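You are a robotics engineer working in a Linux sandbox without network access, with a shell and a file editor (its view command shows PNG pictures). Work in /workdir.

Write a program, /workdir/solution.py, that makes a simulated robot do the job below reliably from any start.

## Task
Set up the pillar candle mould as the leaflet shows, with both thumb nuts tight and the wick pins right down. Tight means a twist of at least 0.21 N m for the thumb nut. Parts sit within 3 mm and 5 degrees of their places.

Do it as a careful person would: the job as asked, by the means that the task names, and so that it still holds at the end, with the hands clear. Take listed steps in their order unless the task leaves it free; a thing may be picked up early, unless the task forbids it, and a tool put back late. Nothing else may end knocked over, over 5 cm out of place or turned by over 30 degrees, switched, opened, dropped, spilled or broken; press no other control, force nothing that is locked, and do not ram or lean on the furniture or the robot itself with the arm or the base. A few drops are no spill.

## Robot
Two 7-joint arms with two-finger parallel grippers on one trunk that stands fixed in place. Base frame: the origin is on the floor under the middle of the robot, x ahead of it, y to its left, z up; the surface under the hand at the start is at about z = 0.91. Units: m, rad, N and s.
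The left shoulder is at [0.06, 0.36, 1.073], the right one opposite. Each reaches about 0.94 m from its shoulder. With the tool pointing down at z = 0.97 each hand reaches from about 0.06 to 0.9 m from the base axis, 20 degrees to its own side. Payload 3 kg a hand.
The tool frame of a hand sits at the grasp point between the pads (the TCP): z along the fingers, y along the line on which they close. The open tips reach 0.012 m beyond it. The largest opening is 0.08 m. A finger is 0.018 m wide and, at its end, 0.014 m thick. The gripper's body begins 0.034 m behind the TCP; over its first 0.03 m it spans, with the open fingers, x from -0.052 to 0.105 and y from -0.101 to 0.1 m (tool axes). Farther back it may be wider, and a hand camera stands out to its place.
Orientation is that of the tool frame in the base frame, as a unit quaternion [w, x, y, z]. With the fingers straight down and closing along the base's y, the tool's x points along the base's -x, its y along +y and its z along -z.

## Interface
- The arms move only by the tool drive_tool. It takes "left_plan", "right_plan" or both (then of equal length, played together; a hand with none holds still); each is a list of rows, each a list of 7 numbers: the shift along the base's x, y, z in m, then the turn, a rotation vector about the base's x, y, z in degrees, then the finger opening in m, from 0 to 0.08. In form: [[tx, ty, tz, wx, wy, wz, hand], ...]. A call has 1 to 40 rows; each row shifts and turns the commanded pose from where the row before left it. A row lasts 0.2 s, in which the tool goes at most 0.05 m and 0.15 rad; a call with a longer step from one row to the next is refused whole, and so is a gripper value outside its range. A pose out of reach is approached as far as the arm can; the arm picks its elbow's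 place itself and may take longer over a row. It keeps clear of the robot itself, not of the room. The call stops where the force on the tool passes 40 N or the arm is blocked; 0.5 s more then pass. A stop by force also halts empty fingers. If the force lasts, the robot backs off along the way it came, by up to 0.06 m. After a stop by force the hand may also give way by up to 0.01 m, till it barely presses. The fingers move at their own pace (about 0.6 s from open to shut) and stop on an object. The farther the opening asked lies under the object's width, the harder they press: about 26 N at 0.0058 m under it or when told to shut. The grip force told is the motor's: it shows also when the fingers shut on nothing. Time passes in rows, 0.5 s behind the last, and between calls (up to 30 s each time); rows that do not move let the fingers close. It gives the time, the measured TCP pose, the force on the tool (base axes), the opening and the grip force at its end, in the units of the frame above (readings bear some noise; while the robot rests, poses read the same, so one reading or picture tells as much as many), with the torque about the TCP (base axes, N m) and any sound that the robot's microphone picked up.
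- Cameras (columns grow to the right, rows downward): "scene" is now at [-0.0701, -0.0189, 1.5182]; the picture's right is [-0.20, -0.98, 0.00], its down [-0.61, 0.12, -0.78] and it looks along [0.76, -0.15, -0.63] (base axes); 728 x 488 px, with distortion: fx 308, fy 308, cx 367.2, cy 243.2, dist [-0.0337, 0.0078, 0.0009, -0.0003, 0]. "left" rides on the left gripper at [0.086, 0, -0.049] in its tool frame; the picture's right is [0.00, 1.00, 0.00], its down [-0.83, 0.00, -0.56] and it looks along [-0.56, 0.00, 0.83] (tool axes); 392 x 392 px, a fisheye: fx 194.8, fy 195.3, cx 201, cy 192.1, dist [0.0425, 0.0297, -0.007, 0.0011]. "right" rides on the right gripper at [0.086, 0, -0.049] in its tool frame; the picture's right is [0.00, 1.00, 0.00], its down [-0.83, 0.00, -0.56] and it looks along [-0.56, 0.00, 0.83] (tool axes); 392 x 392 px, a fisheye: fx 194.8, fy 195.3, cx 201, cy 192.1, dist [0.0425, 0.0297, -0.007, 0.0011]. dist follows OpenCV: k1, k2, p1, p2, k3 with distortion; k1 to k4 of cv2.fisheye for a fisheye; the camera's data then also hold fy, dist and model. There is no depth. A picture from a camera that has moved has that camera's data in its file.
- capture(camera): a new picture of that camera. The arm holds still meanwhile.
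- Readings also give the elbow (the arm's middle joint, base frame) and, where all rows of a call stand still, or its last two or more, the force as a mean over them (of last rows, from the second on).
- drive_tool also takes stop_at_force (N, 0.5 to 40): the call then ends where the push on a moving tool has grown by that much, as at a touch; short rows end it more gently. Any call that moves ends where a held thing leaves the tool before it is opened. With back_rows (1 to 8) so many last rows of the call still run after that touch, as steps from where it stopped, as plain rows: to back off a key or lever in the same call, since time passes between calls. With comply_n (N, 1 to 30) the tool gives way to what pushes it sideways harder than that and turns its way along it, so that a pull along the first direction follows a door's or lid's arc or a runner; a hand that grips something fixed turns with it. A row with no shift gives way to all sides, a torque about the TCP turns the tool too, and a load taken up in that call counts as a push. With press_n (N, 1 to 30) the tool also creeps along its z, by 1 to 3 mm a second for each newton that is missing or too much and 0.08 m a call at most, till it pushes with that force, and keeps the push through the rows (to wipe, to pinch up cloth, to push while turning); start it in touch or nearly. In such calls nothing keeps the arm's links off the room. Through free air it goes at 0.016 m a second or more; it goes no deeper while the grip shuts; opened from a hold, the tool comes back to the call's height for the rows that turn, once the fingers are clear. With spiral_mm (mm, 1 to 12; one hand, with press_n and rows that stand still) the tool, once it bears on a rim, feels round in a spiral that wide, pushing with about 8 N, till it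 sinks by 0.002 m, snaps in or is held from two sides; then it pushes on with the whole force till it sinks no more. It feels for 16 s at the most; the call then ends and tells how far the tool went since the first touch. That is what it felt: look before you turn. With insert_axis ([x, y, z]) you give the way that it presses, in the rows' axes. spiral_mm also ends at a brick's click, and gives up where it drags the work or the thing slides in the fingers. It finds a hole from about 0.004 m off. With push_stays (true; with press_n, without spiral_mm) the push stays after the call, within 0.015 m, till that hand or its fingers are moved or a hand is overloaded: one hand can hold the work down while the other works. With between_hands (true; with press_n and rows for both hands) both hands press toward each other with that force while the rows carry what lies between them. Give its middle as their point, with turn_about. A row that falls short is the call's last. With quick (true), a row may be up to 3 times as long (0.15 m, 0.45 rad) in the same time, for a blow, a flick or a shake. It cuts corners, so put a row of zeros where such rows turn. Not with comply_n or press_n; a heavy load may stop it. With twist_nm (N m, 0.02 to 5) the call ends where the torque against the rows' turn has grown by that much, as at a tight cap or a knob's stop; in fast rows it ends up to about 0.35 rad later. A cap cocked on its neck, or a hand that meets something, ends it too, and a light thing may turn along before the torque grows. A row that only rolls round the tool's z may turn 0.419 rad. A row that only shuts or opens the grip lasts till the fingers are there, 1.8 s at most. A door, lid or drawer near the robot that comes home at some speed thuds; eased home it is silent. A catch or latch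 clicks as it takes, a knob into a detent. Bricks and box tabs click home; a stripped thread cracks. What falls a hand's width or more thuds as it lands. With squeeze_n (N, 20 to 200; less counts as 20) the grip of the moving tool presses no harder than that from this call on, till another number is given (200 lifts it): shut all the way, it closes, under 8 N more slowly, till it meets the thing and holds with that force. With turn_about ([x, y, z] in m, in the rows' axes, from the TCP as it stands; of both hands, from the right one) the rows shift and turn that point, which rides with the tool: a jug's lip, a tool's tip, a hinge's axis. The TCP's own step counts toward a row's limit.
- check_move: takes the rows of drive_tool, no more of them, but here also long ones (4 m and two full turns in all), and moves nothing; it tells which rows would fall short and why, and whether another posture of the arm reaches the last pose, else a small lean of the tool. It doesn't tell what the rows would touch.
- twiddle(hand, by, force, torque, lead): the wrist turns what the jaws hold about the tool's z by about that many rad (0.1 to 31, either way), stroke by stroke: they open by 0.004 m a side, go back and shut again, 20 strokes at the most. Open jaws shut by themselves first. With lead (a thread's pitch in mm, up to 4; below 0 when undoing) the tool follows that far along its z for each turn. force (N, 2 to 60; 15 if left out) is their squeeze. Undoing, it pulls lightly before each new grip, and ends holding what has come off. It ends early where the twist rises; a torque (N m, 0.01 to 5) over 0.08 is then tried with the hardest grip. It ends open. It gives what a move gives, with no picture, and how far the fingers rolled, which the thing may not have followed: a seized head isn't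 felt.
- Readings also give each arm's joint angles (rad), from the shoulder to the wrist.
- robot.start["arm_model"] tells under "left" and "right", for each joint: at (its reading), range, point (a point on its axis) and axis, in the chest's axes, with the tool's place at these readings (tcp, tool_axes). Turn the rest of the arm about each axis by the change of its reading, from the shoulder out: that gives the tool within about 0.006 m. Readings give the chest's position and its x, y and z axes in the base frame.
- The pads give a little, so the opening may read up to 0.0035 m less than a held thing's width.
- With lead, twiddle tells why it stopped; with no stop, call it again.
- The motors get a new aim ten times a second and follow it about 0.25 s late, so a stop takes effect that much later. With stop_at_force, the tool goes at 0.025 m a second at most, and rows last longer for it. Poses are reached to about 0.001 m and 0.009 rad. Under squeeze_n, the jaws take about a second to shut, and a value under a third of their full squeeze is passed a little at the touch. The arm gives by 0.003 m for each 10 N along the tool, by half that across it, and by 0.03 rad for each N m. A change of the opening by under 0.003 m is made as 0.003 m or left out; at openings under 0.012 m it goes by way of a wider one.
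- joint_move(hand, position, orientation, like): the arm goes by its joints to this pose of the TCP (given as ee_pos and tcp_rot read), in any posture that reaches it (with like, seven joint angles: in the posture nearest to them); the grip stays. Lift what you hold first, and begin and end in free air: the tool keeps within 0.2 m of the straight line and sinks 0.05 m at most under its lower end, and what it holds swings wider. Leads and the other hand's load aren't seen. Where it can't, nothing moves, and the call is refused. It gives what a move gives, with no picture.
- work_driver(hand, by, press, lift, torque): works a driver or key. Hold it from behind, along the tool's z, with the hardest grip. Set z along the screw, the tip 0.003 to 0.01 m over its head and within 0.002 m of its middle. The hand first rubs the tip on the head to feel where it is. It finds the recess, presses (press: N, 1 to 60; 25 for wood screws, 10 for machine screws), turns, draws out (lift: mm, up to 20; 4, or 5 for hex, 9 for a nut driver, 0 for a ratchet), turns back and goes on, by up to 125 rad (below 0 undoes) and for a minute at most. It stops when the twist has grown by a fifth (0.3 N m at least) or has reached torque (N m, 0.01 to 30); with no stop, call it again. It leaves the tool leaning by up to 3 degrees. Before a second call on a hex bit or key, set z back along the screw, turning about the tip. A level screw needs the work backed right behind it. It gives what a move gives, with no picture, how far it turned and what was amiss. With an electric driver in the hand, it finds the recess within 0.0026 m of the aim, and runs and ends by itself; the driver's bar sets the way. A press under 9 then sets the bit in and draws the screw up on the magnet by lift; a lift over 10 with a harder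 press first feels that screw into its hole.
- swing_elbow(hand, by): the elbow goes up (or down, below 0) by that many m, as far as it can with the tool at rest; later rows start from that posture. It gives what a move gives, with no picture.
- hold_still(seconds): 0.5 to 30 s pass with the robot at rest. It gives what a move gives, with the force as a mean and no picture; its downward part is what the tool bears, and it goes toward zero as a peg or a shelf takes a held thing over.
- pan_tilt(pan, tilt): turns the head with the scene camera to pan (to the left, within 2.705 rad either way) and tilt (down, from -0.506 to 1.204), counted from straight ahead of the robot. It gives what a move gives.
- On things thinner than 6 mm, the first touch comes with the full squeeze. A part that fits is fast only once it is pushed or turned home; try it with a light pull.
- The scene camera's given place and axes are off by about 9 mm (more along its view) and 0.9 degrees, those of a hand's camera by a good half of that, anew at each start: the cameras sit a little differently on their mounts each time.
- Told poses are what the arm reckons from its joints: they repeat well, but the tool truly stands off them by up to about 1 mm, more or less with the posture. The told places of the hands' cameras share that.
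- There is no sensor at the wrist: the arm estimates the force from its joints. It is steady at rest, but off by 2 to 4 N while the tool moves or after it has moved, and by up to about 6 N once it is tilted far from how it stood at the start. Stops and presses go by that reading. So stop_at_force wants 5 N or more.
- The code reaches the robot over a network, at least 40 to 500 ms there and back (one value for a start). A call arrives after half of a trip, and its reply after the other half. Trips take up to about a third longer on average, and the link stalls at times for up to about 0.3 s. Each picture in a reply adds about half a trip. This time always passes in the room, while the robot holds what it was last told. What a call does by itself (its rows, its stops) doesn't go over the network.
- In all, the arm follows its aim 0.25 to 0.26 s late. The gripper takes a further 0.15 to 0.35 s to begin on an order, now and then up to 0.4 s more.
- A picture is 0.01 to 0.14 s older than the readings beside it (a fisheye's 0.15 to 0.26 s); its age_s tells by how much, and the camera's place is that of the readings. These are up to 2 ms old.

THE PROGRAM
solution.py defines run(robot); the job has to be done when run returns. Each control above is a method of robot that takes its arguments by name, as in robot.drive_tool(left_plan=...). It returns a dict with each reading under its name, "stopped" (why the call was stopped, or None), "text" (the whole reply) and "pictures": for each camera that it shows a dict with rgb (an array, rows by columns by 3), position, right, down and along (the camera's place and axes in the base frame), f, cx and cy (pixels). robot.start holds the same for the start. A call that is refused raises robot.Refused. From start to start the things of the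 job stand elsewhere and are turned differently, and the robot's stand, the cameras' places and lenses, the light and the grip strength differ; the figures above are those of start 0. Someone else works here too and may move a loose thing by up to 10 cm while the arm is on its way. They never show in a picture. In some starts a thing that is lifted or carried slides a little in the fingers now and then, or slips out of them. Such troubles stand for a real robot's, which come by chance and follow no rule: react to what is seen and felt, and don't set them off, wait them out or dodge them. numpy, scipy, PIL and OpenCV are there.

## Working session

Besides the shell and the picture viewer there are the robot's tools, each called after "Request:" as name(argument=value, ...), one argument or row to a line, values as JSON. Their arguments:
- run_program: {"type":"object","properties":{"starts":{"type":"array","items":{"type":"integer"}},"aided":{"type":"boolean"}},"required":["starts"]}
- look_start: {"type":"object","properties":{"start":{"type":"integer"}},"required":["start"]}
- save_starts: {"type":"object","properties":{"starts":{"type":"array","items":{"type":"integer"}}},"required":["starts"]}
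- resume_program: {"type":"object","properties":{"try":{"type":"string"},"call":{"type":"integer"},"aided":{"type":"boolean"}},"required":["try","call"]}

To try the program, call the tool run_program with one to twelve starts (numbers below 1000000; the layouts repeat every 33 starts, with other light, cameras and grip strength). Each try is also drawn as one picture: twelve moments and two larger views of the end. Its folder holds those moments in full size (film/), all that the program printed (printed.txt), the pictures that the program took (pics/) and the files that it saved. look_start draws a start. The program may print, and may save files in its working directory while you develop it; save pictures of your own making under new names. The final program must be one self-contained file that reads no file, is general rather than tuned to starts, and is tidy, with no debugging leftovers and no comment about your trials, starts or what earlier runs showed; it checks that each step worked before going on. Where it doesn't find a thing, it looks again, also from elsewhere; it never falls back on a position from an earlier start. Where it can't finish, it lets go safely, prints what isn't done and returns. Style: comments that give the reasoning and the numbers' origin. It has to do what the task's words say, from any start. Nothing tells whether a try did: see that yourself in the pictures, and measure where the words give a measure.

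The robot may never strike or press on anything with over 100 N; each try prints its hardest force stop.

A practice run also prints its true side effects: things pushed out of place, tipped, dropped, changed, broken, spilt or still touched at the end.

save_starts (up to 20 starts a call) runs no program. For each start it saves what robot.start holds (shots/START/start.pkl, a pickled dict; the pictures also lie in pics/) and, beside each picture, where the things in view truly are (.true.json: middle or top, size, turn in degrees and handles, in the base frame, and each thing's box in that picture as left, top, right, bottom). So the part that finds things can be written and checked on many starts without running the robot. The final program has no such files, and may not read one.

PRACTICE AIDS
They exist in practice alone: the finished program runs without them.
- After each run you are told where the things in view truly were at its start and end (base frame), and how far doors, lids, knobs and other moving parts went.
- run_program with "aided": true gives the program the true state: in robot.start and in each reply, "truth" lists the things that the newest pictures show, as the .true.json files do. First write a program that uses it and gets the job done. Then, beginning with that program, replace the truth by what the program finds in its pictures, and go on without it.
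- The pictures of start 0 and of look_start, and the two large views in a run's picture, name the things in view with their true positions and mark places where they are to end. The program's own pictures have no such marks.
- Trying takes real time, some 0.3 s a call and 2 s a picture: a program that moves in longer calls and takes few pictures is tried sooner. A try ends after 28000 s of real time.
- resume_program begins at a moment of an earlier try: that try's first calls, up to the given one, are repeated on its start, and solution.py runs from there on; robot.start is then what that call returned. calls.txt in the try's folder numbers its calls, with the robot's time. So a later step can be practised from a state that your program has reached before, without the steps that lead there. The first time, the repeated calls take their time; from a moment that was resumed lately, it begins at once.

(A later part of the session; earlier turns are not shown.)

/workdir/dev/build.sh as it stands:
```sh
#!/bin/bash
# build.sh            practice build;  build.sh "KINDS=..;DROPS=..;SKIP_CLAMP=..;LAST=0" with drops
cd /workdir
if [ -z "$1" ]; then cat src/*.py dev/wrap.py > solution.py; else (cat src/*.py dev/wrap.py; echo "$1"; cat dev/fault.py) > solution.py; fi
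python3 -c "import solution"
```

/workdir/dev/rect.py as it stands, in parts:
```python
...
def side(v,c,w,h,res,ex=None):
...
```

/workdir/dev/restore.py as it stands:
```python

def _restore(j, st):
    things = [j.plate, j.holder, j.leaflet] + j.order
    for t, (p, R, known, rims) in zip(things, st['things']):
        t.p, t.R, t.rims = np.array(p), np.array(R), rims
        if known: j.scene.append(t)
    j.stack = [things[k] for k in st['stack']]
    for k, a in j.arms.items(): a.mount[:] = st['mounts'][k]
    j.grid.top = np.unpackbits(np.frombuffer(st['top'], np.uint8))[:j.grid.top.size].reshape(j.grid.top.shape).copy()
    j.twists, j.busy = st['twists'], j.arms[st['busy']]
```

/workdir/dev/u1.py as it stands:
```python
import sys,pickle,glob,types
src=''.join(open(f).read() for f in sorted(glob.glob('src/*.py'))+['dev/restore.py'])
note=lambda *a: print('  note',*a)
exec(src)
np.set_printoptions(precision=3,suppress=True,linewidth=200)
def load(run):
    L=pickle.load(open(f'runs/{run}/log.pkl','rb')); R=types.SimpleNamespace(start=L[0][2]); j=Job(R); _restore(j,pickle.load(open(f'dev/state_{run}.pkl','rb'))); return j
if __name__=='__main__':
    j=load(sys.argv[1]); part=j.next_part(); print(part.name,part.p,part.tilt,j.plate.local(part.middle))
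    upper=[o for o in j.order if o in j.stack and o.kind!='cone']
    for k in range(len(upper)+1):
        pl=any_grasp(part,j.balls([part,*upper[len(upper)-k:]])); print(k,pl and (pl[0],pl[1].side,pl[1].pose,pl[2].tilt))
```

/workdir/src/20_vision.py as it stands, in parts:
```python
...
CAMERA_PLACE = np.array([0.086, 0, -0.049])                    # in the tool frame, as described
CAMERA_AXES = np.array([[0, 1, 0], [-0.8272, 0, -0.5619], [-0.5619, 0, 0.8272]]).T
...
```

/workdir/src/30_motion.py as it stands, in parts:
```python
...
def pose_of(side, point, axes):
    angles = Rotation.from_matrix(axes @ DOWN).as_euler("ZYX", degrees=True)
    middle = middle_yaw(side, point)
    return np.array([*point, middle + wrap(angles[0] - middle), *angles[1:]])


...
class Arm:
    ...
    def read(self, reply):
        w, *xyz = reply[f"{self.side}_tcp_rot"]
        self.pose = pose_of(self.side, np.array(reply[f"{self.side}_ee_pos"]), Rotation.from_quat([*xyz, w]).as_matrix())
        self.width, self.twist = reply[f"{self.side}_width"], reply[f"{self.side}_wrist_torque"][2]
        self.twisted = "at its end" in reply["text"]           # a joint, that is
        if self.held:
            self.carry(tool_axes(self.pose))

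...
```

Request:
run_program(
  starts=[282,283,284,285,286,287,288,289,290,291,292,293],
)

```text
start 282: the program ran to its end; ended at 968 s after 620 calls; force stops 0; side effects: none; picture: runs/050_start282/film.png
truly, at the start (base frame, m): mould plate middle [0.728, -0.175, 0.978], turned -90.0 degrees; red silicone cone middle [0.83, -0.085, 0.922], turned 82.0 degrees; narrow mould tube middle [0.853, 0.058, 0.95], turned -13.0 degrees; yellow silicone cone middle [0.819, -0.243, 0.922], turned 105.0 degrees; medium mould tube middle [0.63, 0.142, 0.95], turned 39.0 degrees; blue silicone cone middle [0.66, 0.045, 0.922], turned -34.0 degrees; wide mould tube middle [0.724, 0.139, 0.95], turned -19.0 degrees; clamp bar middle [0.633, -0.144, 0.916], turned 95.0 degrees; wick pin middle [0.818, -0.366, 0.977], turned -32.0 degrees; wick pin middle [0.791, -0.408, 0.977], turned -32.0 degrees; wick pin middle [0.769, -0.444, 0.977], turned -32.0 degrees; thumb nut middle [0.58, -0.233, 0.917], turned -96.0 degrees; thumb nut middle [0.626, -0.4, 0.917], turned 73.0 degrees; pin holder middle [0.792, -0.407, 0.932], turned -122.0 degrees
truly, at the end (base frame, m): mould plate middle [0.727, -0.177, 0.978], turned -91.0 degrees; red silicone cone middle [0.727, -0.113, 0.934], turned -165.0 degrees; narrow mould tube middle [0.727, -0.113, 0.976], turned -28.0 degrees; yellow silicone cone middle [0.727, -0.177, 0.934], turned 7.0 degrees; medium mould tube middle [0.726, -0.177, 0.976], turned -39.0 degrees; blue silicone cone middle [0.725, -0.241, 0.934], turned -58.0 degrees; wide mould tube middle [0.725, -0.241, 0.976], turned 174.0 degrees; clamp bar middle [0.726, -0.176, 1.022], turned 89.0 degrees; wick pin middle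 [0.726, -0.241, 0.987], turned -91.0 degrees; wick pin middle [0.727, -0.112, 0.987], turned 90.0 degrees; wick pin middle [0.726, -0.177, 0.987], turned -91.0 degrees; thumb nut middle [0.726, -0.283, 1.035], turned -108.0 degrees; thumb nut middle [0.728, -0.071, 1.035], turned 90.0 degrees
truly, parts that move: sink unit cupboard door turns from 0 (shut) to 94 (open) degrees: 0 at the start, 0 to 0 on the way, 0 at the end
The nuts hold 0.40 and 0.41 N m.
The mould is set up.

start 283: the program ran to its end; ended at 1371 s after 718 calls; force stops 0; side effects: none; picture: runs/050_start283/film.png
truly, at the start (base frame, m): mould plate middle [0.652, -0.177, 0.978], turned -95.0 degrees; red silicone cone middle [0.768, -0.206, 0.922], turned 6.0 degrees; narrow mould tube middle [0.7, 0.103, 0.95], turned 166.0 degrees; yellow silicone cone middle [0.792, 0.048, 0.922], turned -174.0 degrees; medium mould tube middle [0.61, 0.147, 0.95], turned -144.0 degrees; blue silicone cone middle [0.512, 0.037, 0.922], turned -96.0 degrees; wide mould tube middle [0.82, 0.147, 0.95], turned 120.0 degrees; clamp bar middle [0.556, -0.184, 0.916], turned -84.0 degrees; wick pin middle [0.752, -0.365, 0.977], turned -40.0 degrees; wick pin middle [0.72, -0.403, 0.977], turned -40.0 degrees; wick pin middle [0.693, -0.436, 0.977], turned -40.0 degrees; thumb nut middle [0.59, -0.379, 0.917], turned -25.0 degrees; thumb nut middle [0.562, -0.487, 0.917], turned 139.0 degrees; pin holder middle [0.721, -0.402, 0.932], turned -130.0 degrees; leaflet middle [0.929, -0.264, 1.043], turned -95.0 degrees
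truly, at the end (base frame, m): mould plate middle [0.649, -0.178, 0.978], turned -94.0 degrees; red silicone cone middle [0.653, -0.114, 0.934], turned -82.0 degrees; narrow mould tube middle [0.653, -0.114, 0.976], turned -77.0 degrees; yellow silicone cone middle [0.65, -0.178, 0.934], turned 47.0 degrees; medium mould tube middle [0.65, -0.178, 0.976], turned 54.0 degrees; blue silicone cone middle [0.645, -0.242, 0.934], turned -129.0 degrees; wide mould tube middle [0.645, -0.242, 0.976], turned -167.0 degrees; clamp bar middle [0.65, -0.179, 1.022], turned -94.0 degrees; wick pin middle [0.65, -0.179, 0.987], turned 86.0 degrees; wick pin middle [0.654, -0.115, 0.987], turned 107.0 degrees; wick pin middle [0.645, -0.242, 0.987], turned 86.0 degrees; thumb nut middle [0.657, -0.072, 1.035], turned -10.0 degrees; thumb nut middle [0.642, -0.284, 1.035], turned 148.0 degrees
truly, parts that move: sink unit cupboard door turns from 0 (shut) to 94 (open) degrees: 0 at the start, 0 to 0 on the way, 0 at the end
Trying again: the medium tube slipped out of the fingers.
The nuts hold 0.40 and 0.35 N m.
The mould is set up.

start 284: the program ran to its end; ended at 982 s after 597 calls; force stops 0; side effects: none; picture: runs/050_start284/film.png
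truly, at the start (base frame, m): mould plate middle [0.685, -0.175, 0.978], turned -87.0 degrees; red silicone cone middle [0.73, -0.362, 0.922], turned -86.0 degrees; narrow mould tube middle [0.783, -0.213, 0.95], turned 127.0 degrees; yellow silicone cone middle [0.863, 0.039, 0.922], turned 69.0 degrees; medium mould tube middle [0.528, 0.064, 0.95], turned -4.0 degrees; blue silicone cone middle [0.521, -0.033, 0.922], turned -54.0 degrees; wide mould tube middle [0.672, 0.046, 0.95], turned 47.0 degrees; clamp bar middle [0.553, -0.216, 0.916], turned 103.0 degrees; wick pin middle [0.781, -0.444, 0.977], turned -27.0 degrees; wick pin middle [0.758, -0.488, 0.977], turned -27.0 degrees; wick pin middle [0.739, -0.526, 0.977], turned -27.0 degrees; thumb nut middle [0.636, -0.482, 0.917], turned 27.0 degrees; thumb nut middle [0.61, -0.417, 0.917], turned 58.0 degrees; pin holder middle [0.759, -0.486, 0.932], turned -117.0 degrees; leaflet middle [0.933, -0.239, 1.043], turned -90.0 degrees
truly, at the end (base frame, m): mould plate middle [0.687, -0.175, 0.978], turned -87.0 degrees; red silicone cone middle [0.684, -0.111, 0.934], turned 145.0 degrees; narrow mould tube middle [0.684, -0.111, 0.976], turned -80.0 degrees; yellow silicone cone middle [0.687, -0.175, 0.934], turned 111.0 degrees; medium mould tube middle [0.687, -0.175, 0.976], turned -31.0 degrees; blue silicone cone middle [0.689, -0.239, 0.934], turned -54.0 degrees; wide mould tube middle [0.689, -0.239, 0.976], turned 13.0 degrees; clamp bar middle [0.687, -0.175, 1.022], turned 93.0 degrees; wick pin middle [0.685, -0.111, 0.987], turned -88.0 degrees; wick pin middle [0.688, -0.175, 0.987], turned -87.0 degrees; wick pin middle [0.69, -0.239, 0.987], turned 92.0 degrees; thumb nut middle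 [0.691, -0.281, 1.035], turned 44.0 degrees; thumb nut middle [0.682, -0.069, 1.035], turned 77.0 degrees
truly, parts that move: sink unit cupboard door turns from 0 (shut) to 94 (open) degrees: 0 at the start, 0 to 0 on the way, 0 at the end
The nuts hold 0.46 and 0.45 N m.
The mould is set up.

start 285: the program ran to its end; ended at 1132 s after 587 calls; force stops 0; side effects: none; picture: runs/050_start285/film.png
truly, at the start (base frame, m): mould plate middle [0.699, -0.248, 0.978], turned -93.0 degrees; red silicone cone middle [0.741, -0.045, 0.922], turned 82.0 degrees; narrow mould tube middle [0.825, -0.023, 0.95], turned -161.0 degrees; yellow silicone cone middle [0.797, -0.357, 0.922], turned 5.0 degrees; medium mould tube middle [0.703, 0.045, 0.95], turned 80.0 degrees; blue silicone cone middle [0.806, -0.122, 0.922], turned 85.0 degrees; wide mould tube middle [0.812, 0.084, 0.95], turned -23.0 degrees; clamp bar middle [0.581, -0.206, 0.916], turned -78.0 degrees; wick pin middle [0.757, -0.456, 0.977], turned 15.0 degrees; wick pin middle [0.77, -0.504, 0.977], turned 15.0 degrees; wick pin middle [0.781, -0.545, 0.977], turned 15.0 degrees; thumb nut middle [0.675, -0.42, 0.917], turned -110.0 degrees; thumb nut middle [0.609, -0.568, 0.917], turned 176.0 degrees
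truly, at the end (base frame, m): mould plate middle [0.693, -0.244, 0.978], turned -93.0 degrees; red silicone cone middle [0.697, -0.18, 0.934], turned -116.0 degrees; narrow mould tube middle [0.697, -0.18, 0.976], turned -46.0 degrees; yellow silicone cone middle [0.693, -0.244, 0.934], turned 15.0 degrees; medium mould tube middle [0.693, -0.244, 0.976], turned 5.0 degrees; blue silicone cone middle [0.69, -0.307, 0.934], turned -65.0 degrees; wide mould tube middle [0.69, -0.308, 0.976], turned 170.0 degrees; clamp bar middle [0.693, -0.244, 1.022], turned -93.0 degrees; wick pin middle [0.696, -0.18, 0.987], turned 64.0 degrees; wick pin middle [0.693, -0.244, 0.987], turned 72.0 degrees; wick pin middle [0.69, -0.308, 0.987], turned 87.0 degrees; thumb nut middle [0.699, -0.138, 1.035], turned -35.0 degrees; thumb nut middle [0.688, -0.35, 1.035], turned -158.0 degrees
truly, parts that move: sink unit cupboard door turns from 0 (shut) to 94 (open) degrees: 0 at the start, 0 to 0 on the way, 0 at the end
The nuts hold 0.40 and 0.42 N m.
The mould is set up.

start 286: the program ran to its end; ended at 934 s after 616 calls; force stops 0; side effects: none; picture: runs/050_start286/film.png
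truly, at the start (base frame, m): mould plate middle [0.649, -0.191, 0.978], turned 89.0 degrees; red silicone cone middle [0.652, -0.003, 0.922], turned 138.0 degrees; narrow mould tube middle [0.839, 0.112, 0.95], turned 108.0 degrees; yellow silicone cone middle [0.778, -0.169, 0.922], turned -177.0 degrees; medium mould tube middle [0.53, 0.0, 0.95], turned -43.0 degrees; blue silicone cone middle [0.791, -0.074, 0.922], turned 56.0 degrees; wide mould tube middle [0.727, 0.1, 0.95], turned -132.0 degrees; clamp bar middle [0.532, -0.213, 0.916], turned -106.0 degrees; wick pin middle [0.694, -0.41, 0.977], turned 25.0 degrees; wick pin middle [0.715, -0.455, 0.977], turned 25.0 degrees; wick pin middle [0.733, -0.493, 0.977], turned 25.0 degrees; thumb nut middle [0.566, -0.397, 0.917], turned 26.0 degrees; thumb nut middle [0.541, -0.548, 0.917], turned -86.0 degrees; pin holder middle [0.714, -0.453, 0.932], turned -65.0 degrees
truly, at the end (base frame, m): mould plate middle [0.648, -0.192, 0.978], turned 88.0 degrees; red silicone cone middle [0.646, -0.256, 0.934], turned 132.0 degrees; narrow mould tube middle [0.646, -0.256, 0.976], turned -160.0 degrees; yellow silicone cone middle [0.647, -0.192, 0.934], turned 140.0 degrees; medium mould tube middle [0.648, -0.192, 0.976], turned -65.0 degrees; blue silicone cone middle [0.65, -0.127, 0.934], turned -144.0 degrees; wide mould tube middle [0.649, -0.127, 0.976], turned -33.0 degrees; clamp bar middle [0.648, -0.193, 1.022], turned -92.0 degrees; wick pin middle [0.646, -0.256, 0.987], turned 88.0 degrees; wick pin middle [0.648, -0.192, 0.987], turned 88.0 degrees; wick pin middle [0.65, -0.128, 0.987], turned 67.0 degrees; thumb nut middle [0.644, -0.298, 1.035], turned 36.0 degrees; thumb nut middle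 [0.651, -0.086, 1.035], turned -48.0 degrees
truly, parts that move: sink unit cupboard door turns from 0 (shut) to 94 (open) degrees: 0 at the start, 0 to 0 on the way, 0 at the end
The nuts hold 0.31 and 0.41 N m.
The mould is set up.

start 287: the program ran to its end; ended at 1064 s after 666 calls; force stops 0; side effects: none; picture: runs/050_start287/film.png
truly, at the start (base frame, m): mould plate middle [0.678, -0.175, 0.978], turned -90.0 degrees; red silicone cone middle [0.573, 0.074, 0.922], turned -160.0 degrees; narrow mould tube middle [0.653, 0.083, 0.95], turned -159.0 degrees; yellow silicone cone middle [0.874, 0.087, 0.922], turned 2.0 degrees; medium mould tube middle [0.794, 0.09, 0.95], turned -8.0 degrees; blue silicone cone middle [0.744, 0.002, 0.922], turned 31.0 degrees; wide mould tube middle [0.771, -0.145, 0.95], turned 82.0 degrees; clamp bar middle [0.54, -0.511, 0.916], turned 89.0 degrees; wick pin middle [0.698, -0.391, 0.977], turned 22.0 degrees; wick pin middle [0.717, -0.437, 0.977], turned 22.0 degrees; wick pin middle [0.732, -0.476, 0.977], turned 22.0 degrees; thumb nut middle [0.555, -0.221, 0.917], turned -77.0 degrees; thumb nut middle [0.597, -0.482, 0.917], turned -51.0 degrees; pin holder middle [0.716, -0.435, 0.932], turned -68.0 degrees
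truly, at the end (base frame, m): mould plate middle [0.679, -0.176, 0.978], turned -91.0 degrees; red silicone cone middle [0.68, -0.112, 0.934], turned 9.0 degrees; narrow mould tube middle [0.68, -0.111, 0.976], turned 46.0 degrees; yellow silicone cone middle [0.679, -0.175, 0.934], turned 20.0 degrees; medium mould tube middle [0.679, -0.176, 0.976], turned 47.0 degrees; blue silicone cone middle [0.678, -0.239, 0.934], turned -95.0 degrees; wide mould tube middle [0.678, -0.239, 0.976], turned -13.0 degrees; clamp bar middle [0.68, -0.176, 1.022], turned -91.0 degrees; wick pin middle [0.68, -0.112, 0.987], turned 89.0 degrees; wick pin middle [0.68, -0.176, 0.987], turned 88.0 degrees; wick pin middle [0.678, -0.24, 0.987], turned 89.0 degrees; thumb nut middle [0.677, -0.282, 1.035], turned -80.0 degrees; thumb nut middle [0.681, -0.07, 1.035], turned -52.0 degrees
truly, parts that move: sink unit cupboard door turns from 0 (shut) to 94 (open) degrees: 0 at the start, 0 to 0 on the way, 0 at the end
Trying again: the medium cone slipped out of the fingers.
The nuts hold 0.32 and 0.31 N m.
The mould is set up.

start 288: the program ran to its end; ended at 1069 s after 677 calls; force stops 0; side effects: none; picture: runs/050_start288/film.png
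truly, at the start (base frame, m): mould plate middle [0.774, -0.479, 0.978], turned -92.0 degrees; red silicone cone middle [0.702, -0.064, 0.922], turned 160.0 degrees; narrow mould tube middle [0.59, 0.111, 0.95], turned 16.0 degrees; yellow silicone cone middle [0.756, -0.162, 0.922], turned -135.0 degrees; medium mould tube middle [0.821, 0.104, 0.95], turned -82.0 degrees; blue silicone cone middle [0.614, 0.018, 0.922], turned 118.0 degrees; wide mould tube middle [0.678, 0.123, 0.95], turned -94.0 degrees; clamp bar middle [0.532, -0.237, 0.916], turned -93.0 degrees; wick pin middle [0.656, -0.302, 0.977], turned -28.0 degrees; wick pin middle [0.633, -0.346, 0.977], turned -28.0 degrees; wick pin middle [0.614, -0.384, 0.977], turned -28.0 degrees; thumb nut middle [0.58, -0.475, 0.917], turned -77.0 degrees; thumb nut middle [0.684, -0.574, 0.917], turned 180.0 degrees; pin holder middle [0.634, -0.345, 0.932], turned -118.0 degrees
truly, at the end (base frame, m): mould plate middle [0.767, -0.48, 0.978], turned -94.0 degrees; red silicone cone middle [0.771, -0.416, 0.934], turned 29.0 degrees; narrow mould tube middle [0.771, -0.417, 0.976], turned -100.0 degrees; yellow silicone cone middle [0.767, -0.48, 0.934], turned -158.0 degrees; medium mould tube middle [0.767, -0.48, 0.976], turned 22.0 degrees; blue silicone cone middle [0.763, -0.544, 0.934], turned 92.0 degrees; wide mould tube middle [0.763, -0.543, 0.976], turned 140.0 degrees; clamp bar middle [0.768, -0.48, 1.022], turned -94.0 degrees; wick pin middle [0.771, -0.417, 0.987], turned 87.0 degrees; wick pin middle [0.768, -0.481, 0.987], turned 86.0 degrees; wick pin middle [0.763, -0.545, 0.987], turned 85.0 degrees; thumb nut middle [0.774, -0.375, 1.035], turned -119.0 degrees; thumb nut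 middle [0.76, -0.586, 1.035], turned -179.0 degrees; pin holder middle [0.636, -0.342, 0.932], turned -117.0 degrees
truly, parts that move: sink unit cupboard door turns from 0 (shut) to 94 (open) degrees: 0 at the start, 0 to 0 on the way, 0 at the end
Trying again: the medium tube slipped out of the fingers.
The nuts hold 0.34 and 0.41 N m.
The mould is set up.

start 289: the program ran to its end; ended at 1107 s after 641 calls; force stops 0; side effects: none; picture: runs/050_start289/film.png
truly, at the start (base frame, m): mould plate middle [0.731, -0.187, 0.978], turned -31.0 degrees; red silicone cone middle [0.768, 0.05, 0.922], turned -24.0 degrees; narrow mould tube middle [0.588, 0.13, 0.95], turned -9.0 degrees; yellow silicone cone middle [0.814, -0.033, 0.922], turned -133.0 degrees; medium mould tube middle [0.829, 0.149, 0.95], turned -8.0 degrees; blue silicone cone middle [0.584, 0.036, 0.922], turned 136.0 degrees; wide mould tube middle [0.674, 0.132, 0.95], turned 68.0 degrees; clamp bar middle [0.564, -0.25, 0.916], turned -94.0 degrees; wick pin middle [0.72, -0.419, 0.977], turned 22.0 degrees; wick pin middle [0.739, -0.465, 0.977], turned 22.0 degrees; wick pin middle [0.756, -0.504, 0.977], turned 22.0 degrees; thumb nut middle [0.644, -0.334, 0.917], turned 31.0 degrees; thumb nut middle [0.649, -0.538, 0.917], turned -30.0 degrees; pin holder middle [0.739, -0.463, 0.932], turned -68.0 degrees
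truly, at the end (base frame, m): mould plate middle [0.732, -0.19, 0.978], turned -31.0 degrees; red silicone cone middle [0.677, -0.158, 0.934], turned 147.0 degrees; narrow mould tube middle [0.677, -0.158, 0.976], turned -126.0 degrees; yellow silicone cone middle [0.731, -0.191, 0.934], turned 136.0 degrees; medium mould tube middle [0.732, -0.191, 0.976], turned 49.0 degrees; blue silicone cone middle [0.786, -0.224, 0.934], turned 166.0 degrees; wide mould tube middle [0.786, -0.224, 0.976], turned -9.0 degrees; clamp bar middle [0.731, -0.191, 1.022], turned -31.0 degrees; wick pin middle [0.677, -0.158, 0.987], turned 124.0 degrees; wick pin middle [0.732, -0.191, 0.987], turned 148.0 degrees; wick pin middle [0.786, -0.224, 0.987], turned 149.0 degrees; thumb nut middle [0.641, -0.135, 1.035], turned -2.0 degrees; thumb nut middle [0.822, -0.246, 1.035], turned 1.0 degrees
truly, parts that move: sink unit cupboard door turns from 0 (shut) to 94 (open) degrees: 0 at the start, 0 to 0 on the way, 0 at the end
Trying again: the medium cone slipped out of the fingers.
The nuts hold 0.40 and 0.31 N m.
The mould is set up.

start 290: the program ran to its end; ended at 1152 s after 700 calls; force stops 1, the hardest at 40 N; side effects: none; picture: runs/050_start290/film.png
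truly, at the start (base frame, m): mould plate middle [0.725, -0.241, 0.978], turned -91.0 degrees; red silicone cone middle [0.822, -0.221, 0.922], turned -17.0 degrees; narrow mould tube middle [0.928, 0.038, 0.95], turned -67.0 degrees; yellow silicone cone middle [0.63, 0.004, 0.922], turned 8.0 degrees; medium mould tube middle [0.629, 0.111, 0.95], turned -151.0 degrees; blue silicone cone middle [0.726, -0.046, 0.922], turned -149.0 degrees; wide mould tube middle [0.761, 0.085, 0.95], turned -51.0 degrees; clamp bar middle [0.574, -0.226, 0.916], turned -81.0 degrees; wick pin middle [0.77, -0.453, 0.977], turned -22.0 degrees; wick pin middle [0.752, -0.499, 0.977], turned -22.0 degrees; wick pin middle [0.736, -0.539, 0.977], turned -22.0 degrees; thumb nut middle [0.611, -0.433, 0.917], turned 52.0 degrees; thumb nut middle [0.666, -0.496, 0.917], turned 42.0 degrees; pin holder middle [0.753, -0.498, 0.932], turned -112.0 degrees
truly, at the end (base frame, m): mould plate middle [0.725, -0.242, 0.978], turned -91.0 degrees; red silicone cone middle [0.726, -0.178, 0.934], turned 140.0 degrees; narrow mould tube middle [0.726, -0.177, 0.976], turned 69.0 degrees; yellow silicone cone middle [0.726, -0.242, 0.934], turned -15.0 degrees; medium mould tube middle [0.726, -0.242, 0.976], turned -180.0 degrees; blue silicone cone middle [0.725, -0.306, 0.934], turned -119.0 degrees; wide mould tube middle [0.725, -0.306, 0.976], turned -54.0 degrees; clamp bar middle [0.726, -0.243, 1.022], turned -91.0 degrees; wick pin middle [0.727, -0.178, 0.987], turned -90.0 degrees; wick pin middle [0.726, -0.243, 0.987], turned -91.0 degrees; wick pin middle [0.725, -0.307, 0.987], turned 89.0 degrees; thumb nut middle [0.727, -0.136, 1.035], turned 53.0 degrees; thumb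 nut middle [0.724, -0.348, 1.035], turned 67.0 degrees
truly, parts that move: sink unit cupboard door turns from 0 (shut) to 94 (open) degrees: 0 at the start, 0 to 0 on the way, 0 at the end
Trying again: the wide cone is not where it was.
The nuts hold 0.29 and 0.30 N m.
The mould is set up.

start 291: the program ran to its end; ended at 999 s after 613 calls; force stops 0; side effects: none; picture: runs/050_start291/film.png
truly, at the start (base frame, m): mould plate middle [0.678, -0.175, 0.978], turned -90.0 degrees; red silicone cone middle [0.65, 0.08, 0.922], turned -98.0 degrees; narrow mould tube middle [0.834, 0.061, 0.95], turned -125.0 degrees; yellow silicone cone middle [0.806, -0.259, 0.922], turned -101.0 degrees; medium mould tube middle [0.549, 0.092, 0.95], turned -110.0 degrees; blue silicone cone middle [0.56, 0.007, 0.922], turned 4.0 degrees; wide mould tube middle [0.76, 0.166, 0.95], turned -104.0 degrees; clamp bar middle [0.559, -0.2, 0.916], turned 64.0 degrees; wick pin middle [0.667, -0.396, 0.977], turned 31.0 degrees; wick pin middle [0.692, -0.438, 0.977], turned 31.0 degrees; wick pin middle [0.714, -0.475, 0.977], turned 31.0 degrees; thumb nut middle [0.579, -0.406, 0.917], turned -17.0 degrees; thumb nut middle [0.596, -0.493, 0.917], turned 22.0 degrees; pin holder middle [0.691, -0.437, 0.932], turned -59.0 degrees
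truly, at the end (base frame, m): mould plate middle [0.679, -0.177, 0.978], turned -89.0 degrees; red silicone cone middle [0.679, -0.114, 0.934], turned 60.0 degrees; narrow mould tube middle [0.679, -0.114, 0.976], turned -18.0 degrees; yellow silicone cone middle [0.679, -0.178, 0.934], turned -63.0 degrees; medium mould tube middle [0.68, -0.178, 0.976], turned -135.0 degrees; blue silicone cone middle [0.68, -0.241, 0.934], turned 95.0 degrees; wide mould tube middle [0.68, -0.241, 0.976], turned 87.0 degrees; clamp bar middle [0.68, -0.177, 1.022], turned 91.0 degrees; wick pin middle [0.679, -0.113, 0.987], turned 91.0 degrees; wick pin middle [0.68, -0.177, 0.987], turned 99.0 degrees; wick pin middle [0.68, -0.241, 0.987], turned 74.0 degrees; thumb nut middle [0.678, -0.071, 1.035], turned 74.0 degrees; thumb nut middle [0.68, -0.283, 1.035], turned 39.0 degrees
truly, parts that move: sink unit cupboard door turns from 0 (shut) to 94 (open) degrees: 0 at the start, 0 to 0 on the way, 0 at the end
The nuts hold 0.34 and 0.35 N m.
The mould is set up.

start 292: the program ran to its end; ended at 2685 s after 1248 calls; force stops 0; side effects: none; picture: runs/050_start292/film.png
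truly, at the start (base frame, m): mould plate middle [0.688, -0.187, 0.978], turned -91.0 degrees; red silicone cone middle [0.84, 0.161, 0.922], turned 42.0 degrees; narrow mould tube middle [0.857, 0.079, 0.95], turned 106.0 degrees; yellow silicone cone middle [0.794, -0.055, 0.922], turned 169.0 degrees; medium mould tube middle [0.544, 0.115, 0.95], turned -114.0 degrees; blue silicone cone middle [0.551, 0.012, 0.922], turned -72.0 degrees; wide mould tube middle [0.671, 0.062, 0.95], turned 130.0 degrees; clamp bar middle [0.554, -0.177, 0.916], turned -102.0 degrees; wick pin middle [0.693, -0.418, 0.977], turned -17.0 degrees; wick pin middle [0.679, -0.465, 0.977], turned -17.0 degrees; wick pin middle [0.666, -0.506, 0.977], turned -17.0 degrees; thumb nut middle [0.551, -0.36, 0.917], turned -18.0 degrees; thumb nut middle [0.581, -0.483, 0.917], turned -77.0 degrees; pin holder middle [0.679, -0.464, 0.932], turned -107.0 degrees
truly, at the end (base frame, m): mould plate middle [0.688, -0.187, 0.978], turned -91.0 degrees; red silicone cone middle [0.689, -0.122, 0.934], turned -165.0 degrees; narrow mould tube middle [0.689, -0.122, 0.976], turned 85.0 degrees; yellow silicone cone middle [0.688, -0.187, 0.934], turned 14.0 degrees; medium mould tube middle [0.688, -0.187, 0.976], turned -143.0 degrees; blue silicone cone middle [0.687, -0.251, 0.934], turned -87.0 degrees; wide mould tube middle [0.687, -0.251, 0.976], turned 82.0 degrees; clamp bar middle [0.688, -0.187, 1.022], turned -91.0 degrees; wick pin middle [0.693, -0.418, 0.977], turned -17.0 degrees; wick pin middle [0.679, -0.465, 0.977], turned -17.0 degrees; wick pin middle [0.666, -0.506, 0.977], turned -17.0 degrees; thumb nut middle [0.483, -0.332, 0.917], turned -174.0 degrees; thumb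 nut middle [0.689, -0.081, 1.043], turned -29.0 degrees; pin holder middle [0.679, -0.464, 0.932], turned -107.0 degrees
truly, parts that move: sink unit cupboard door turns from 0 (shut) to 94 (open) degrees: 0 at the start, 0 to 0 on the way, 0 at the end
Trying again: the nut slipped out of the fingers.
Trying again: the nut slipped out of the fingers.
Trying again: the hand did not get where it was sent.
Trying again: the hand did not get where it was sent.
Trying again: the hand did not get where it was sent.
Trying again: the nut slipped out of the fingers.
Trying again: the hand was stopped on its way up.
Trying again: the hand did not get where it was sent.
Trying again: the hand did not get where it was sent.
Trying again: the hand did not get where it was sent.
Trying again: the hand did not get where it was sent.
Trying again: the hand did not get where it was sent.
Trying again: the hand did not get where it was sent.
Trying again: the hand did not get where it was sent.
Trying again: the hand did not get where it was sent.
Trying again: the hand did not get where it was sent.
Trying again: the hand did not get where it was sent.
Trying again: the hand did not get where it was sent.
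Trying again: the hand did not get where it was sent.
Trying again: the nut is not where it was.
Stopping: too much keeps going wrong.
Not done: nut, pin, pin, pin, tightening the nuts

start 293: the program ran to its end; ended at 987 s after 618 calls; force stops 0; side effects: none; picture: runs/050_start293/film.png
truly, at the start (base frame, m): mould plate middle [0.666, -0.201, 0.978], turned -88.0 degrees; red silicone cone middle [0.767, -0.068, 0.922], turned -115.0 degrees; narrow mould tube middle [0.796, 0.134, 0.95], turned 33.0 degrees; yellow silicone cone middle [0.742, 0.018, 0.922], turned 14.0 degrees; medium mould tube middle [0.56, 0.123, 0.95], turned -57.0 degrees; blue silicone cone middle [0.654, -0.001, 0.922], turned -58.0 degrees; wide mould tube middle [0.651, 0.113, 0.95], turned -135.0 degrees; clamp bar middle [0.544, -0.062, 0.916], turned -70.0 degrees; wick pin middle [0.712, -0.384, 0.977], turned -27.0 degrees; wick pin middle [0.689, -0.428, 0.977], turned -27.0 degrees; wick pin middle [0.67, -0.466, 0.977], turned -27.0 degrees; thumb nut middle [0.52, -0.225, 0.917], turned 174.0 degrees; thumb nut middle [0.585, -0.518, 0.917], turned -13.0 degrees; pin holder middle [0.69, -0.427, 0.932], turned -117.0 degrees
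truly, at the end (base frame, m): mould plate middle [0.666, -0.202, 0.978], turned -88.0 degrees; red silicone cone middle [0.663, -0.139, 0.934], turned 47.0 degrees; narrow mould tube middle [0.663, -0.139, 0.976], turned 20.0 degrees; yellow silicone cone middle [0.666, -0.203, 0.934], turned -105.0 degrees; medium mould tube middle [0.666, -0.203, 0.976], turned -109.0 degrees; blue silicone cone middle [0.667, -0.267, 0.934], turned -72.0 degrees; wide mould tube middle [0.667, -0.267, 0.976], turned 147.0 degrees; clamp bar middle [0.666, -0.203, 1.022], turned -88.0 degrees; wick pin middle [0.664, -0.139, 0.987], turned 92.0 degrees; wick pin middle [0.666, -0.203, 0.987], turned 92.0 degrees; wick pin middle [0.668, -0.267, 0.987], turned 92.0 degrees; thumb nut middle [0.669, -0.308, 1.035], turned 158.0 degrees; thumb nut middle [0.662, -0.096, 1.035], turned -21.0 degrees
truly, parts that move: sink unit cupboard door turns from 0 (shut) to 94 (open) degrees: 0 at the start, 0 to 0 on the way, 0 at the end
Trying again: the narrow tube is not where it was.
The nuts hold 0.29 and 0.25 N m.
The mould is set up.
```

```bash
cd /workdir && head -c 600 runs/050_start292/calls.txt; echo; wc -l runs/050_start292/calls.txt; grep -n -i -E "stopp|reach|end" runs/050_start292/calls.txt | cut -c1-200 | head -30; grep -n -i -E "40 N|limit" runs/050_start290/calls.txt | cut -c1-200; ls runs/050_start292 runs/050_start292/pics | head -20
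```

```text
1 4.0 s drive_tool
2 4.0 s capture
3 7.4 s drive_tool
4 7.5 s capture
5 12.5 s drive_tool
6 14.1 s drive_tool
7 14.1 s capture
8 16.3 s drive_tool
9 16.4 s capture
10 18.6 s drive_tool
11 18.7 s capture
12 22.5 s drive_tool
13 22.5 s capture
14 25.9 s drive_tool
15 26.0 s capture
16 28.2 s drive_tool
17 28.3 s capture
18 30.5 s drive_tool
19 30.5 s capture
20 45.6 s drive_tool
21 45.7 s capture
22 49.3 s drive_tool
23 49.4 s capture
24 53.2 s drive_tool
25 53.3 s capture
26 57.3 s drive_tool
27 57.4 s capture
28 63.0 s drive_tool
29 70.0 s drive_tool
30 70.0 s capture
31 70.8 s drive_tool
32 7
1248 runs/050_start292/calls.txt
runs/050_start292:
calls.txt
film
film.png
pics
printed.txt
solution.py

runs/050_start292/pics:
000_left.json
000_left.png
000_right.json
000_right.png
000_scene.json
000_scene.png
002_left.json
002_left.png
005_left.json
005_left.png
009_right.json
```

View /workdir/runs/050_start292/film.png

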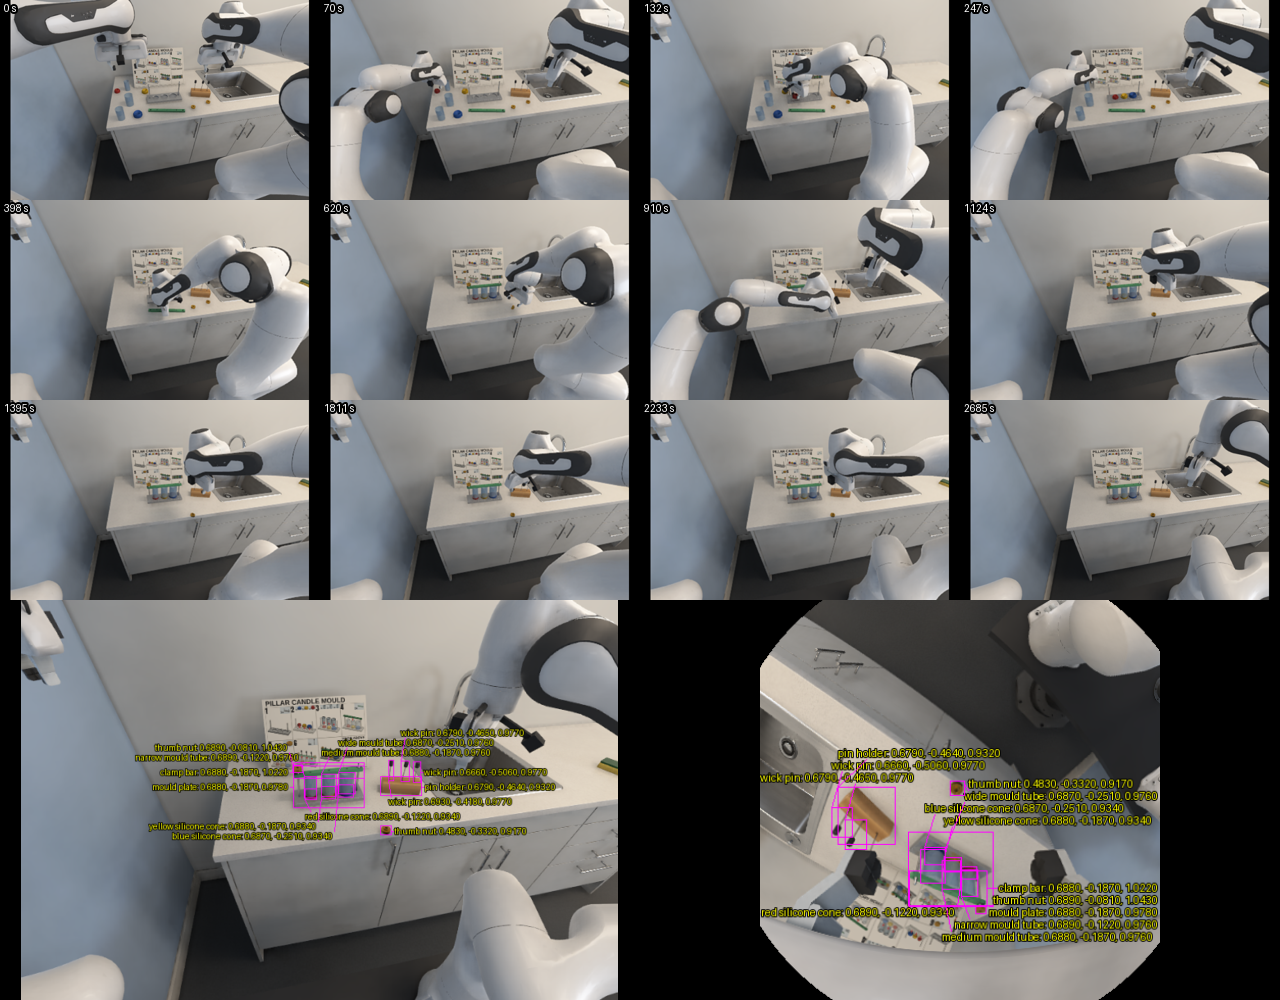

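```bash
cd /workdir && grep -n joint_move runs/050_start292/calls.txt; awk '{t=$2; if (t>590 && t<1420 && t-p>9) printf "%s@%d(+%d) ", $1,t,t-p; p=t}' runs/050_start292/calls.txt; echo; ls runs/050_start292/film; cat runs/050_start292/pics/$(ls runs/050_start292/pics | grep json | tail -1) | head -c 700
```

```text
353@598(+9) 393@682(+9) 428@751(+9) 471@853(+9) 519@969(+9) 570@1088(+9) 614@1191(+9) 658@1292(+9) 709@1412(+9) 
00_0s.png
01_70s.png
02_132s.png
03_247s.png
04_398s.png
05_620s.png
06_910s.png
07_1124s.png
08_1395s.png
09_1811s.png
10_2233s.png
11_2685s.png
{"position": [0.4559, -0.2654, 1.1987], "right": [0.914, 0.4057, 0.0009], "down": [0.383, -0.8636, 0.3279], "along": [0.1339, -0.2994, -0.9448], "f": 194.8, "cx": 201.0, "cy": 192.1, "fy": 195.3, "dist": [0.0425, 0.0297, -0.007, 0.0011], "model": "fisheye", "age_s": 0.175}
```

```bash
cd /workdir && dev/build.sh
```

```text
(no output)
```

Request:
run_program(
  starts=[292,290],
  aided=true,
)

```text
start 292: the program ran to its end; ended at 992 s after 640 calls; force stops 0; side effects: none; picture: runs/051_start292/film.png
truly, at the start (base frame, m): mould plate middle [0.688, -0.187, 0.978], turned -91.0 degrees; red silicone cone middle [0.84, 0.161, 0.922], turned 42.0 degrees; narrow mould tube middle [0.857, 0.079, 0.95], turned 106.0 degrees; yellow silicone cone middle [0.794, -0.055, 0.922], turned 169.0 degrees; medium mould tube middle [0.544, 0.115, 0.95], turned -114.0 degrees; blue silicone cone middle [0.551, 0.012, 0.922], turned -72.0 degrees; wide mould tube middle [0.671, 0.062, 0.95], turned 130.0 degrees; clamp bar middle [0.554, -0.177, 0.916], turned -102.0 degrees; wick pin middle [0.693, -0.418, 0.977], turned -17.0 degrees; wick pin middle [0.679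, -0.465, 0.977], turned -17.0 degrees; wick pin middle [0.666, -0.506, 0.977], turned -17.0 degrees; thumb nut middle [0.551, -0.36, 0.917], turned -18.0 degrees; thumb nut middle [0.581, -0.483, 0.917], turned -77.0 degrees; pin holder middle [0.679, -0.464, 0.932], turned -107.0 degrees
truly, at the end (base frame, m): mould plate middle [0.688, -0.187, 0.978], turned -91.0 degrees; red silicone cone middle [0.689, -0.122, 0.934], turned 52.0 degrees; narrow mould tube middle [0.689, -0.122, 0.976], turned -1.0 degrees; yellow silicone cone middle [0.688, -0.187, 0.934], turned 22.0 degrees; medium mould tube middle [0.688, -0.187, 0.976], turned -143.0 degrees; blue silicone cone middle [0.687, -0.251, 0.934], turned -87.0 degrees; wide mould tube middle [0.687, -0.251, 0.976], turned 81.0 degrees; clamp bar middle [0.688, -0.187, 1.022], turned -91.0 degrees; wick pin middle [0.689, -0.123, 0.987], turned 89.0 degrees; wick pin middle [0.688, -0.187, 0.987], turned 100.0 degrees; wick pin middle [0.687, -0.251, 0.987], turned 89.0 degrees; thumb nut middle [0.685, -0.293, 1.035], turned -20.0 degrees; thumb nut middle [0.69, -0.081, 1.035], turned -39.0 degrees; pin holder middle [0.68, -0.461, 0.932], turned -107.0 degrees
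truly, parts that move: sink unit cupboard door turns from 0 (shut) to 94 (open) degrees: 0 at the start, 0 to 0 on the way, 0 at the end
Trying again: the narrow cone is not where it was.
The nuts hold 0.52 and 0.42 N m.
The mould is set up.

start 290: the program ran to its end; ended at 1060 s after 662 calls; force stops 0; side effects: none; picture: runs/051_start290/film.png
truly, at the start (base frame, m): mould plate middle [0.725, -0.241, 0.978], turned -91.0 degrees; red silicone cone middle [0.822, -0.221, 0.922], turned -17.0 degrees; narrow mould tube middle [0.928, 0.038, 0.95], turned -67.0 degrees; yellow silicone cone middle [0.63, 0.004, 0.922], turned 8.0 degrees; medium mould tube middle [0.629, 0.111, 0.95], turned -151.0 degrees; blue silicone cone middle [0.726, -0.046, 0.922], turned -149.0 degrees; wide mould tube middle [0.761, 0.085, 0.95], turned -51.0 degrees; clamp bar middle [0.574, -0.226, 0.916], turned -81.0 degrees; wick pin middle [0.77, -0.453, 0.977], turned -22.0 degrees; wick pin middle [0.752, -0.499, 0.977], turned -22.0 degrees; wick pin middle [0.736, -0.539, 0.977], turned -22.0 degrees; thumb nut middle [0.611, -0.433, 0.917], turned 52.0 degrees; thumb nut middle [0.666, -0.496, 0.917], turned 42.0 degrees; pin holder middle [0.753, -0.498, 0.932], turned -112.0 degrees
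truly, at the end (base frame, m): mould plate middle [0.724, -0.242, 0.978], turned -91.0 degrees; red silicone cone middle [0.725, -0.177, 0.934], turned 140.0 degrees; narrow mould tube middle [0.725, -0.177, 0.976], turned 54.0 degrees; yellow silicone cone middle [0.724, -0.242, 0.934], turned -14.0 degrees; medium mould tube middle [0.724, -0.242, 0.976], turned 179.0 degrees; blue silicone cone middle [0.724, -0.306, 0.934], turned -157.0 degrees; wide mould tube middle [0.724, -0.306, 0.976], turned -49.0 degrees; clamp bar middle [0.725, -0.242, 1.022], turned -91.0 degrees; wick pin middle [0.726, -0.178, 0.987], turned -91.0 degrees; wick pin middle [0.725, -0.243, 0.987], turned -91.0 degrees; wick pin middle [0.724, -0.306, 0.987], turned 90.0 degrees; thumb nut middle [0.726, -0.136, 1.035], turned 78.0 degrees; thumb nut middle [0.723, -0.348, 1.035], turned 64.0 degrees
truly, parts that move: sink unit cupboard door turns from 0 (shut) to 94 (open) degrees: 0 at the start, 0 to 0 on the way, 0 at the end
The nuts hold 0.33 and 0.35 N m.
The mould is set up.
```

```bash
cd /workdir && export OMP_NUM_THREADS=1 && cat > dev/poses.py <<'E'
import sys,glob,json; A=sys.argv[1:]; __name__='x'; exec(open('dev/u1.py').read())
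run='runs/'+A[0]; calls=[l.split() for l in open(run+'/calls.txt')]
caps=[c for c in calls if c[3]=='capture']; files=sorted(glob.glob(run+'/pics/*.json'),key=lambda f:int(f.split('/')[-1].split('_')[0]))[3:]
assert len(caps)==len(files),(len(caps),len(files))
out=[]
for c,f in zip(caps,files):
    if int(A[1])<=int(c[0])<=int(A[2]):
        d=json.load(open(f)); side=f.split('_')[-1][:-5]; tool=np.array([d['right'],d['down'],d['along']]).T@CAMERA_AXES.T
        u,_,vt=np.linalg.svd(tool); tool=u@vt; p=pose_of(side,np.array(d['position'])-tool@CAMERA_PLACE,tool)
        out.append(f"{c[0]}@{float(c[1]):.0f}{side[0]}({p[0]*1000:.0f},{p[1]*1000:.0f},{p[2]*1000:.0f}|{p[3]:.0f},{p[4]:.0f},{p[5]:.0f})")
print(' '.join(out))
E
python3 dev/poses.py 050_start292 335 660
```

```text
335@553r(542,-345,925|90,45,-0) 346@577r(539,-358,1129|180,20,0) 348@581r(537,-359,1129|100,10,-0) 350@584r(539,-359,1128|20,-10,-0) 352@588r(539,-358,1128|-70,15,0) 355@600r(542,-352,978|181,20,-0) 358@606r(543,-352,978|101,10,-0) 361@613r(543,-353,979|21,-10,0) 364@620r(543,-351,978|-69,15,-0) 367@628r(545,-350,968|44,35,-0) 375@638r(545,-349,928|45,35,-0) 386@661r(533,-352,1128|181,20,0) 388@665r(532,-352,1129|101,10,-0) 390@668r(533,-352,1129|21,-10,-0) 392@672r(533,-352,1128|-69,15,0) 395@683r(536,-352,963|181,20,-0) 398@690r(536,-351,964|101,10,0) 401@696r(536,-351,964|21,-10,0) 404@703r(535,-351,963|-69,15,0) 407@712r(536,-351,953|46,0,-0) 410@715r(535,-351,923|46,-0,-0) 416@722r(535,-350,922|46,-0,-0) 421@731r(535,-350,1129|181,20,0) 423@734r(535,-350,1128|101,10,-0) 425@738r(535,-350,1128|21,-10,0) 427@742r(535,-350,1129|-69,15,-0) 430@753r(487,-340,965|182,20,0) 433@759r(488,-341,964|103,10,-0) 436@766r(489,-341,964|23,-10,-0) 439@773r(489,-340,963|-68,15,-0) 443@789l(488,-338,954|-99,-30,-0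) 451@799l(489,-335,926|-100,-30,0) 464@832r(489,-334,1128|184,20,0) 466@836r(489,-334,1128|103,10,0) 468@840r(489,-333,1128|24,-10,-0) 470@844r(489,-335,1128|-66,15,-0) 473@855r(489,-341,963|182,20,-0) 476@861r(490,-340,963|103,10,-0) 479@868r(489,-340,964|23,-10,-0) 482@874r(489,-340,964|-67,15,0) 485@885r(489,-340,1128|182,20,-0) 487@889r(490,-339,1130|103,10,0) 489@892r(489,-340,1128|23,-10,-0) 491@896r(489,-340,1128|-68,15,0) 494@910l(490,-338,954|-99,-30,0) 499@916l(489,-337,926|-99,-30,0) 512@948r(489,-335,1127|183,20,-0) 514@952r(489,-336,1128|103,10,-0) 516@956r(489,-337,1128|23,-10,0) 518@960r(490,-336,1128|-67,15,0) 521@971r(490,-339,964|183,20,0) 524@977r(491,-340,963|103,10,-0) 527@984r(491,-340,964|23,-10,-0) 530@991r(490,-340,963|-67,15,0) 533@1001r(490,-340,1128|183,20,0) 535@1005r(491,-340,1128|103,10,-0) 537@1008r(491,-340,1128|23,-10,0) 539@1012r(491,-340,1128|-67,15,0) 542@1026l(490,-337,954|-99,-30,-0) 550@1036l(488,-336,926|-100,-30,0) 563@1068r(488,-335,1128|183,20,-0) 565@1071r(488,-336,1128|103,10,0) 567@1075r(489,-334,1128|24,-10,0) 569@1079r(487,-335,1129|-67,15,-0) 572@1090r(490,-339,964|183,20,0) 575@1096r(489,-339,964|103,10,0) 578@1103r(489,-339,963|22,-10,-0) 581@1110r(489,-339,964|-67,15,-0) 584@1120r(489,-339,1127|183,20,0) 586@1124r(490,-339,1129|103,10,-0) 588@1128r(489,-339,1129|23,-10,0) 590@1132r(489,-339,1129|-67,15,0) 593@1146l(489,-336,954|-99,-30,0) 601@1156l(488,-335,926|-99,-30,0) 607@1170r(489,-336,1128|183,20,-0) 609@1173r(488,-335,1128|103,10,0) 611@1177r(488,-335,1129|23,-10,-0) 613@1181r(488,-334,1128|-67,15,-0) 616@1192r(484,-332,963|184,20,-0) 619@1199r(484,-330,964|104,10,-0) 622@1205r(484,-330,964|24,-10,-0) 625@1212r(484,-330,963|-66,15,0) 629@1228l(485,-328,955|-99,-30,-0) 637@1238l(483,-326,926|-99,-30,-0) 651@1271r(483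,-325,1128|185,20,0) 653@1275r(485,-325,1128|105,10,-0) 655@1278r(485,-326,1128|24,-10,-0) 657@1282r(485,-325,1130|-65,15,0) 660@1293r(481,-332,965|184,20,0)
```

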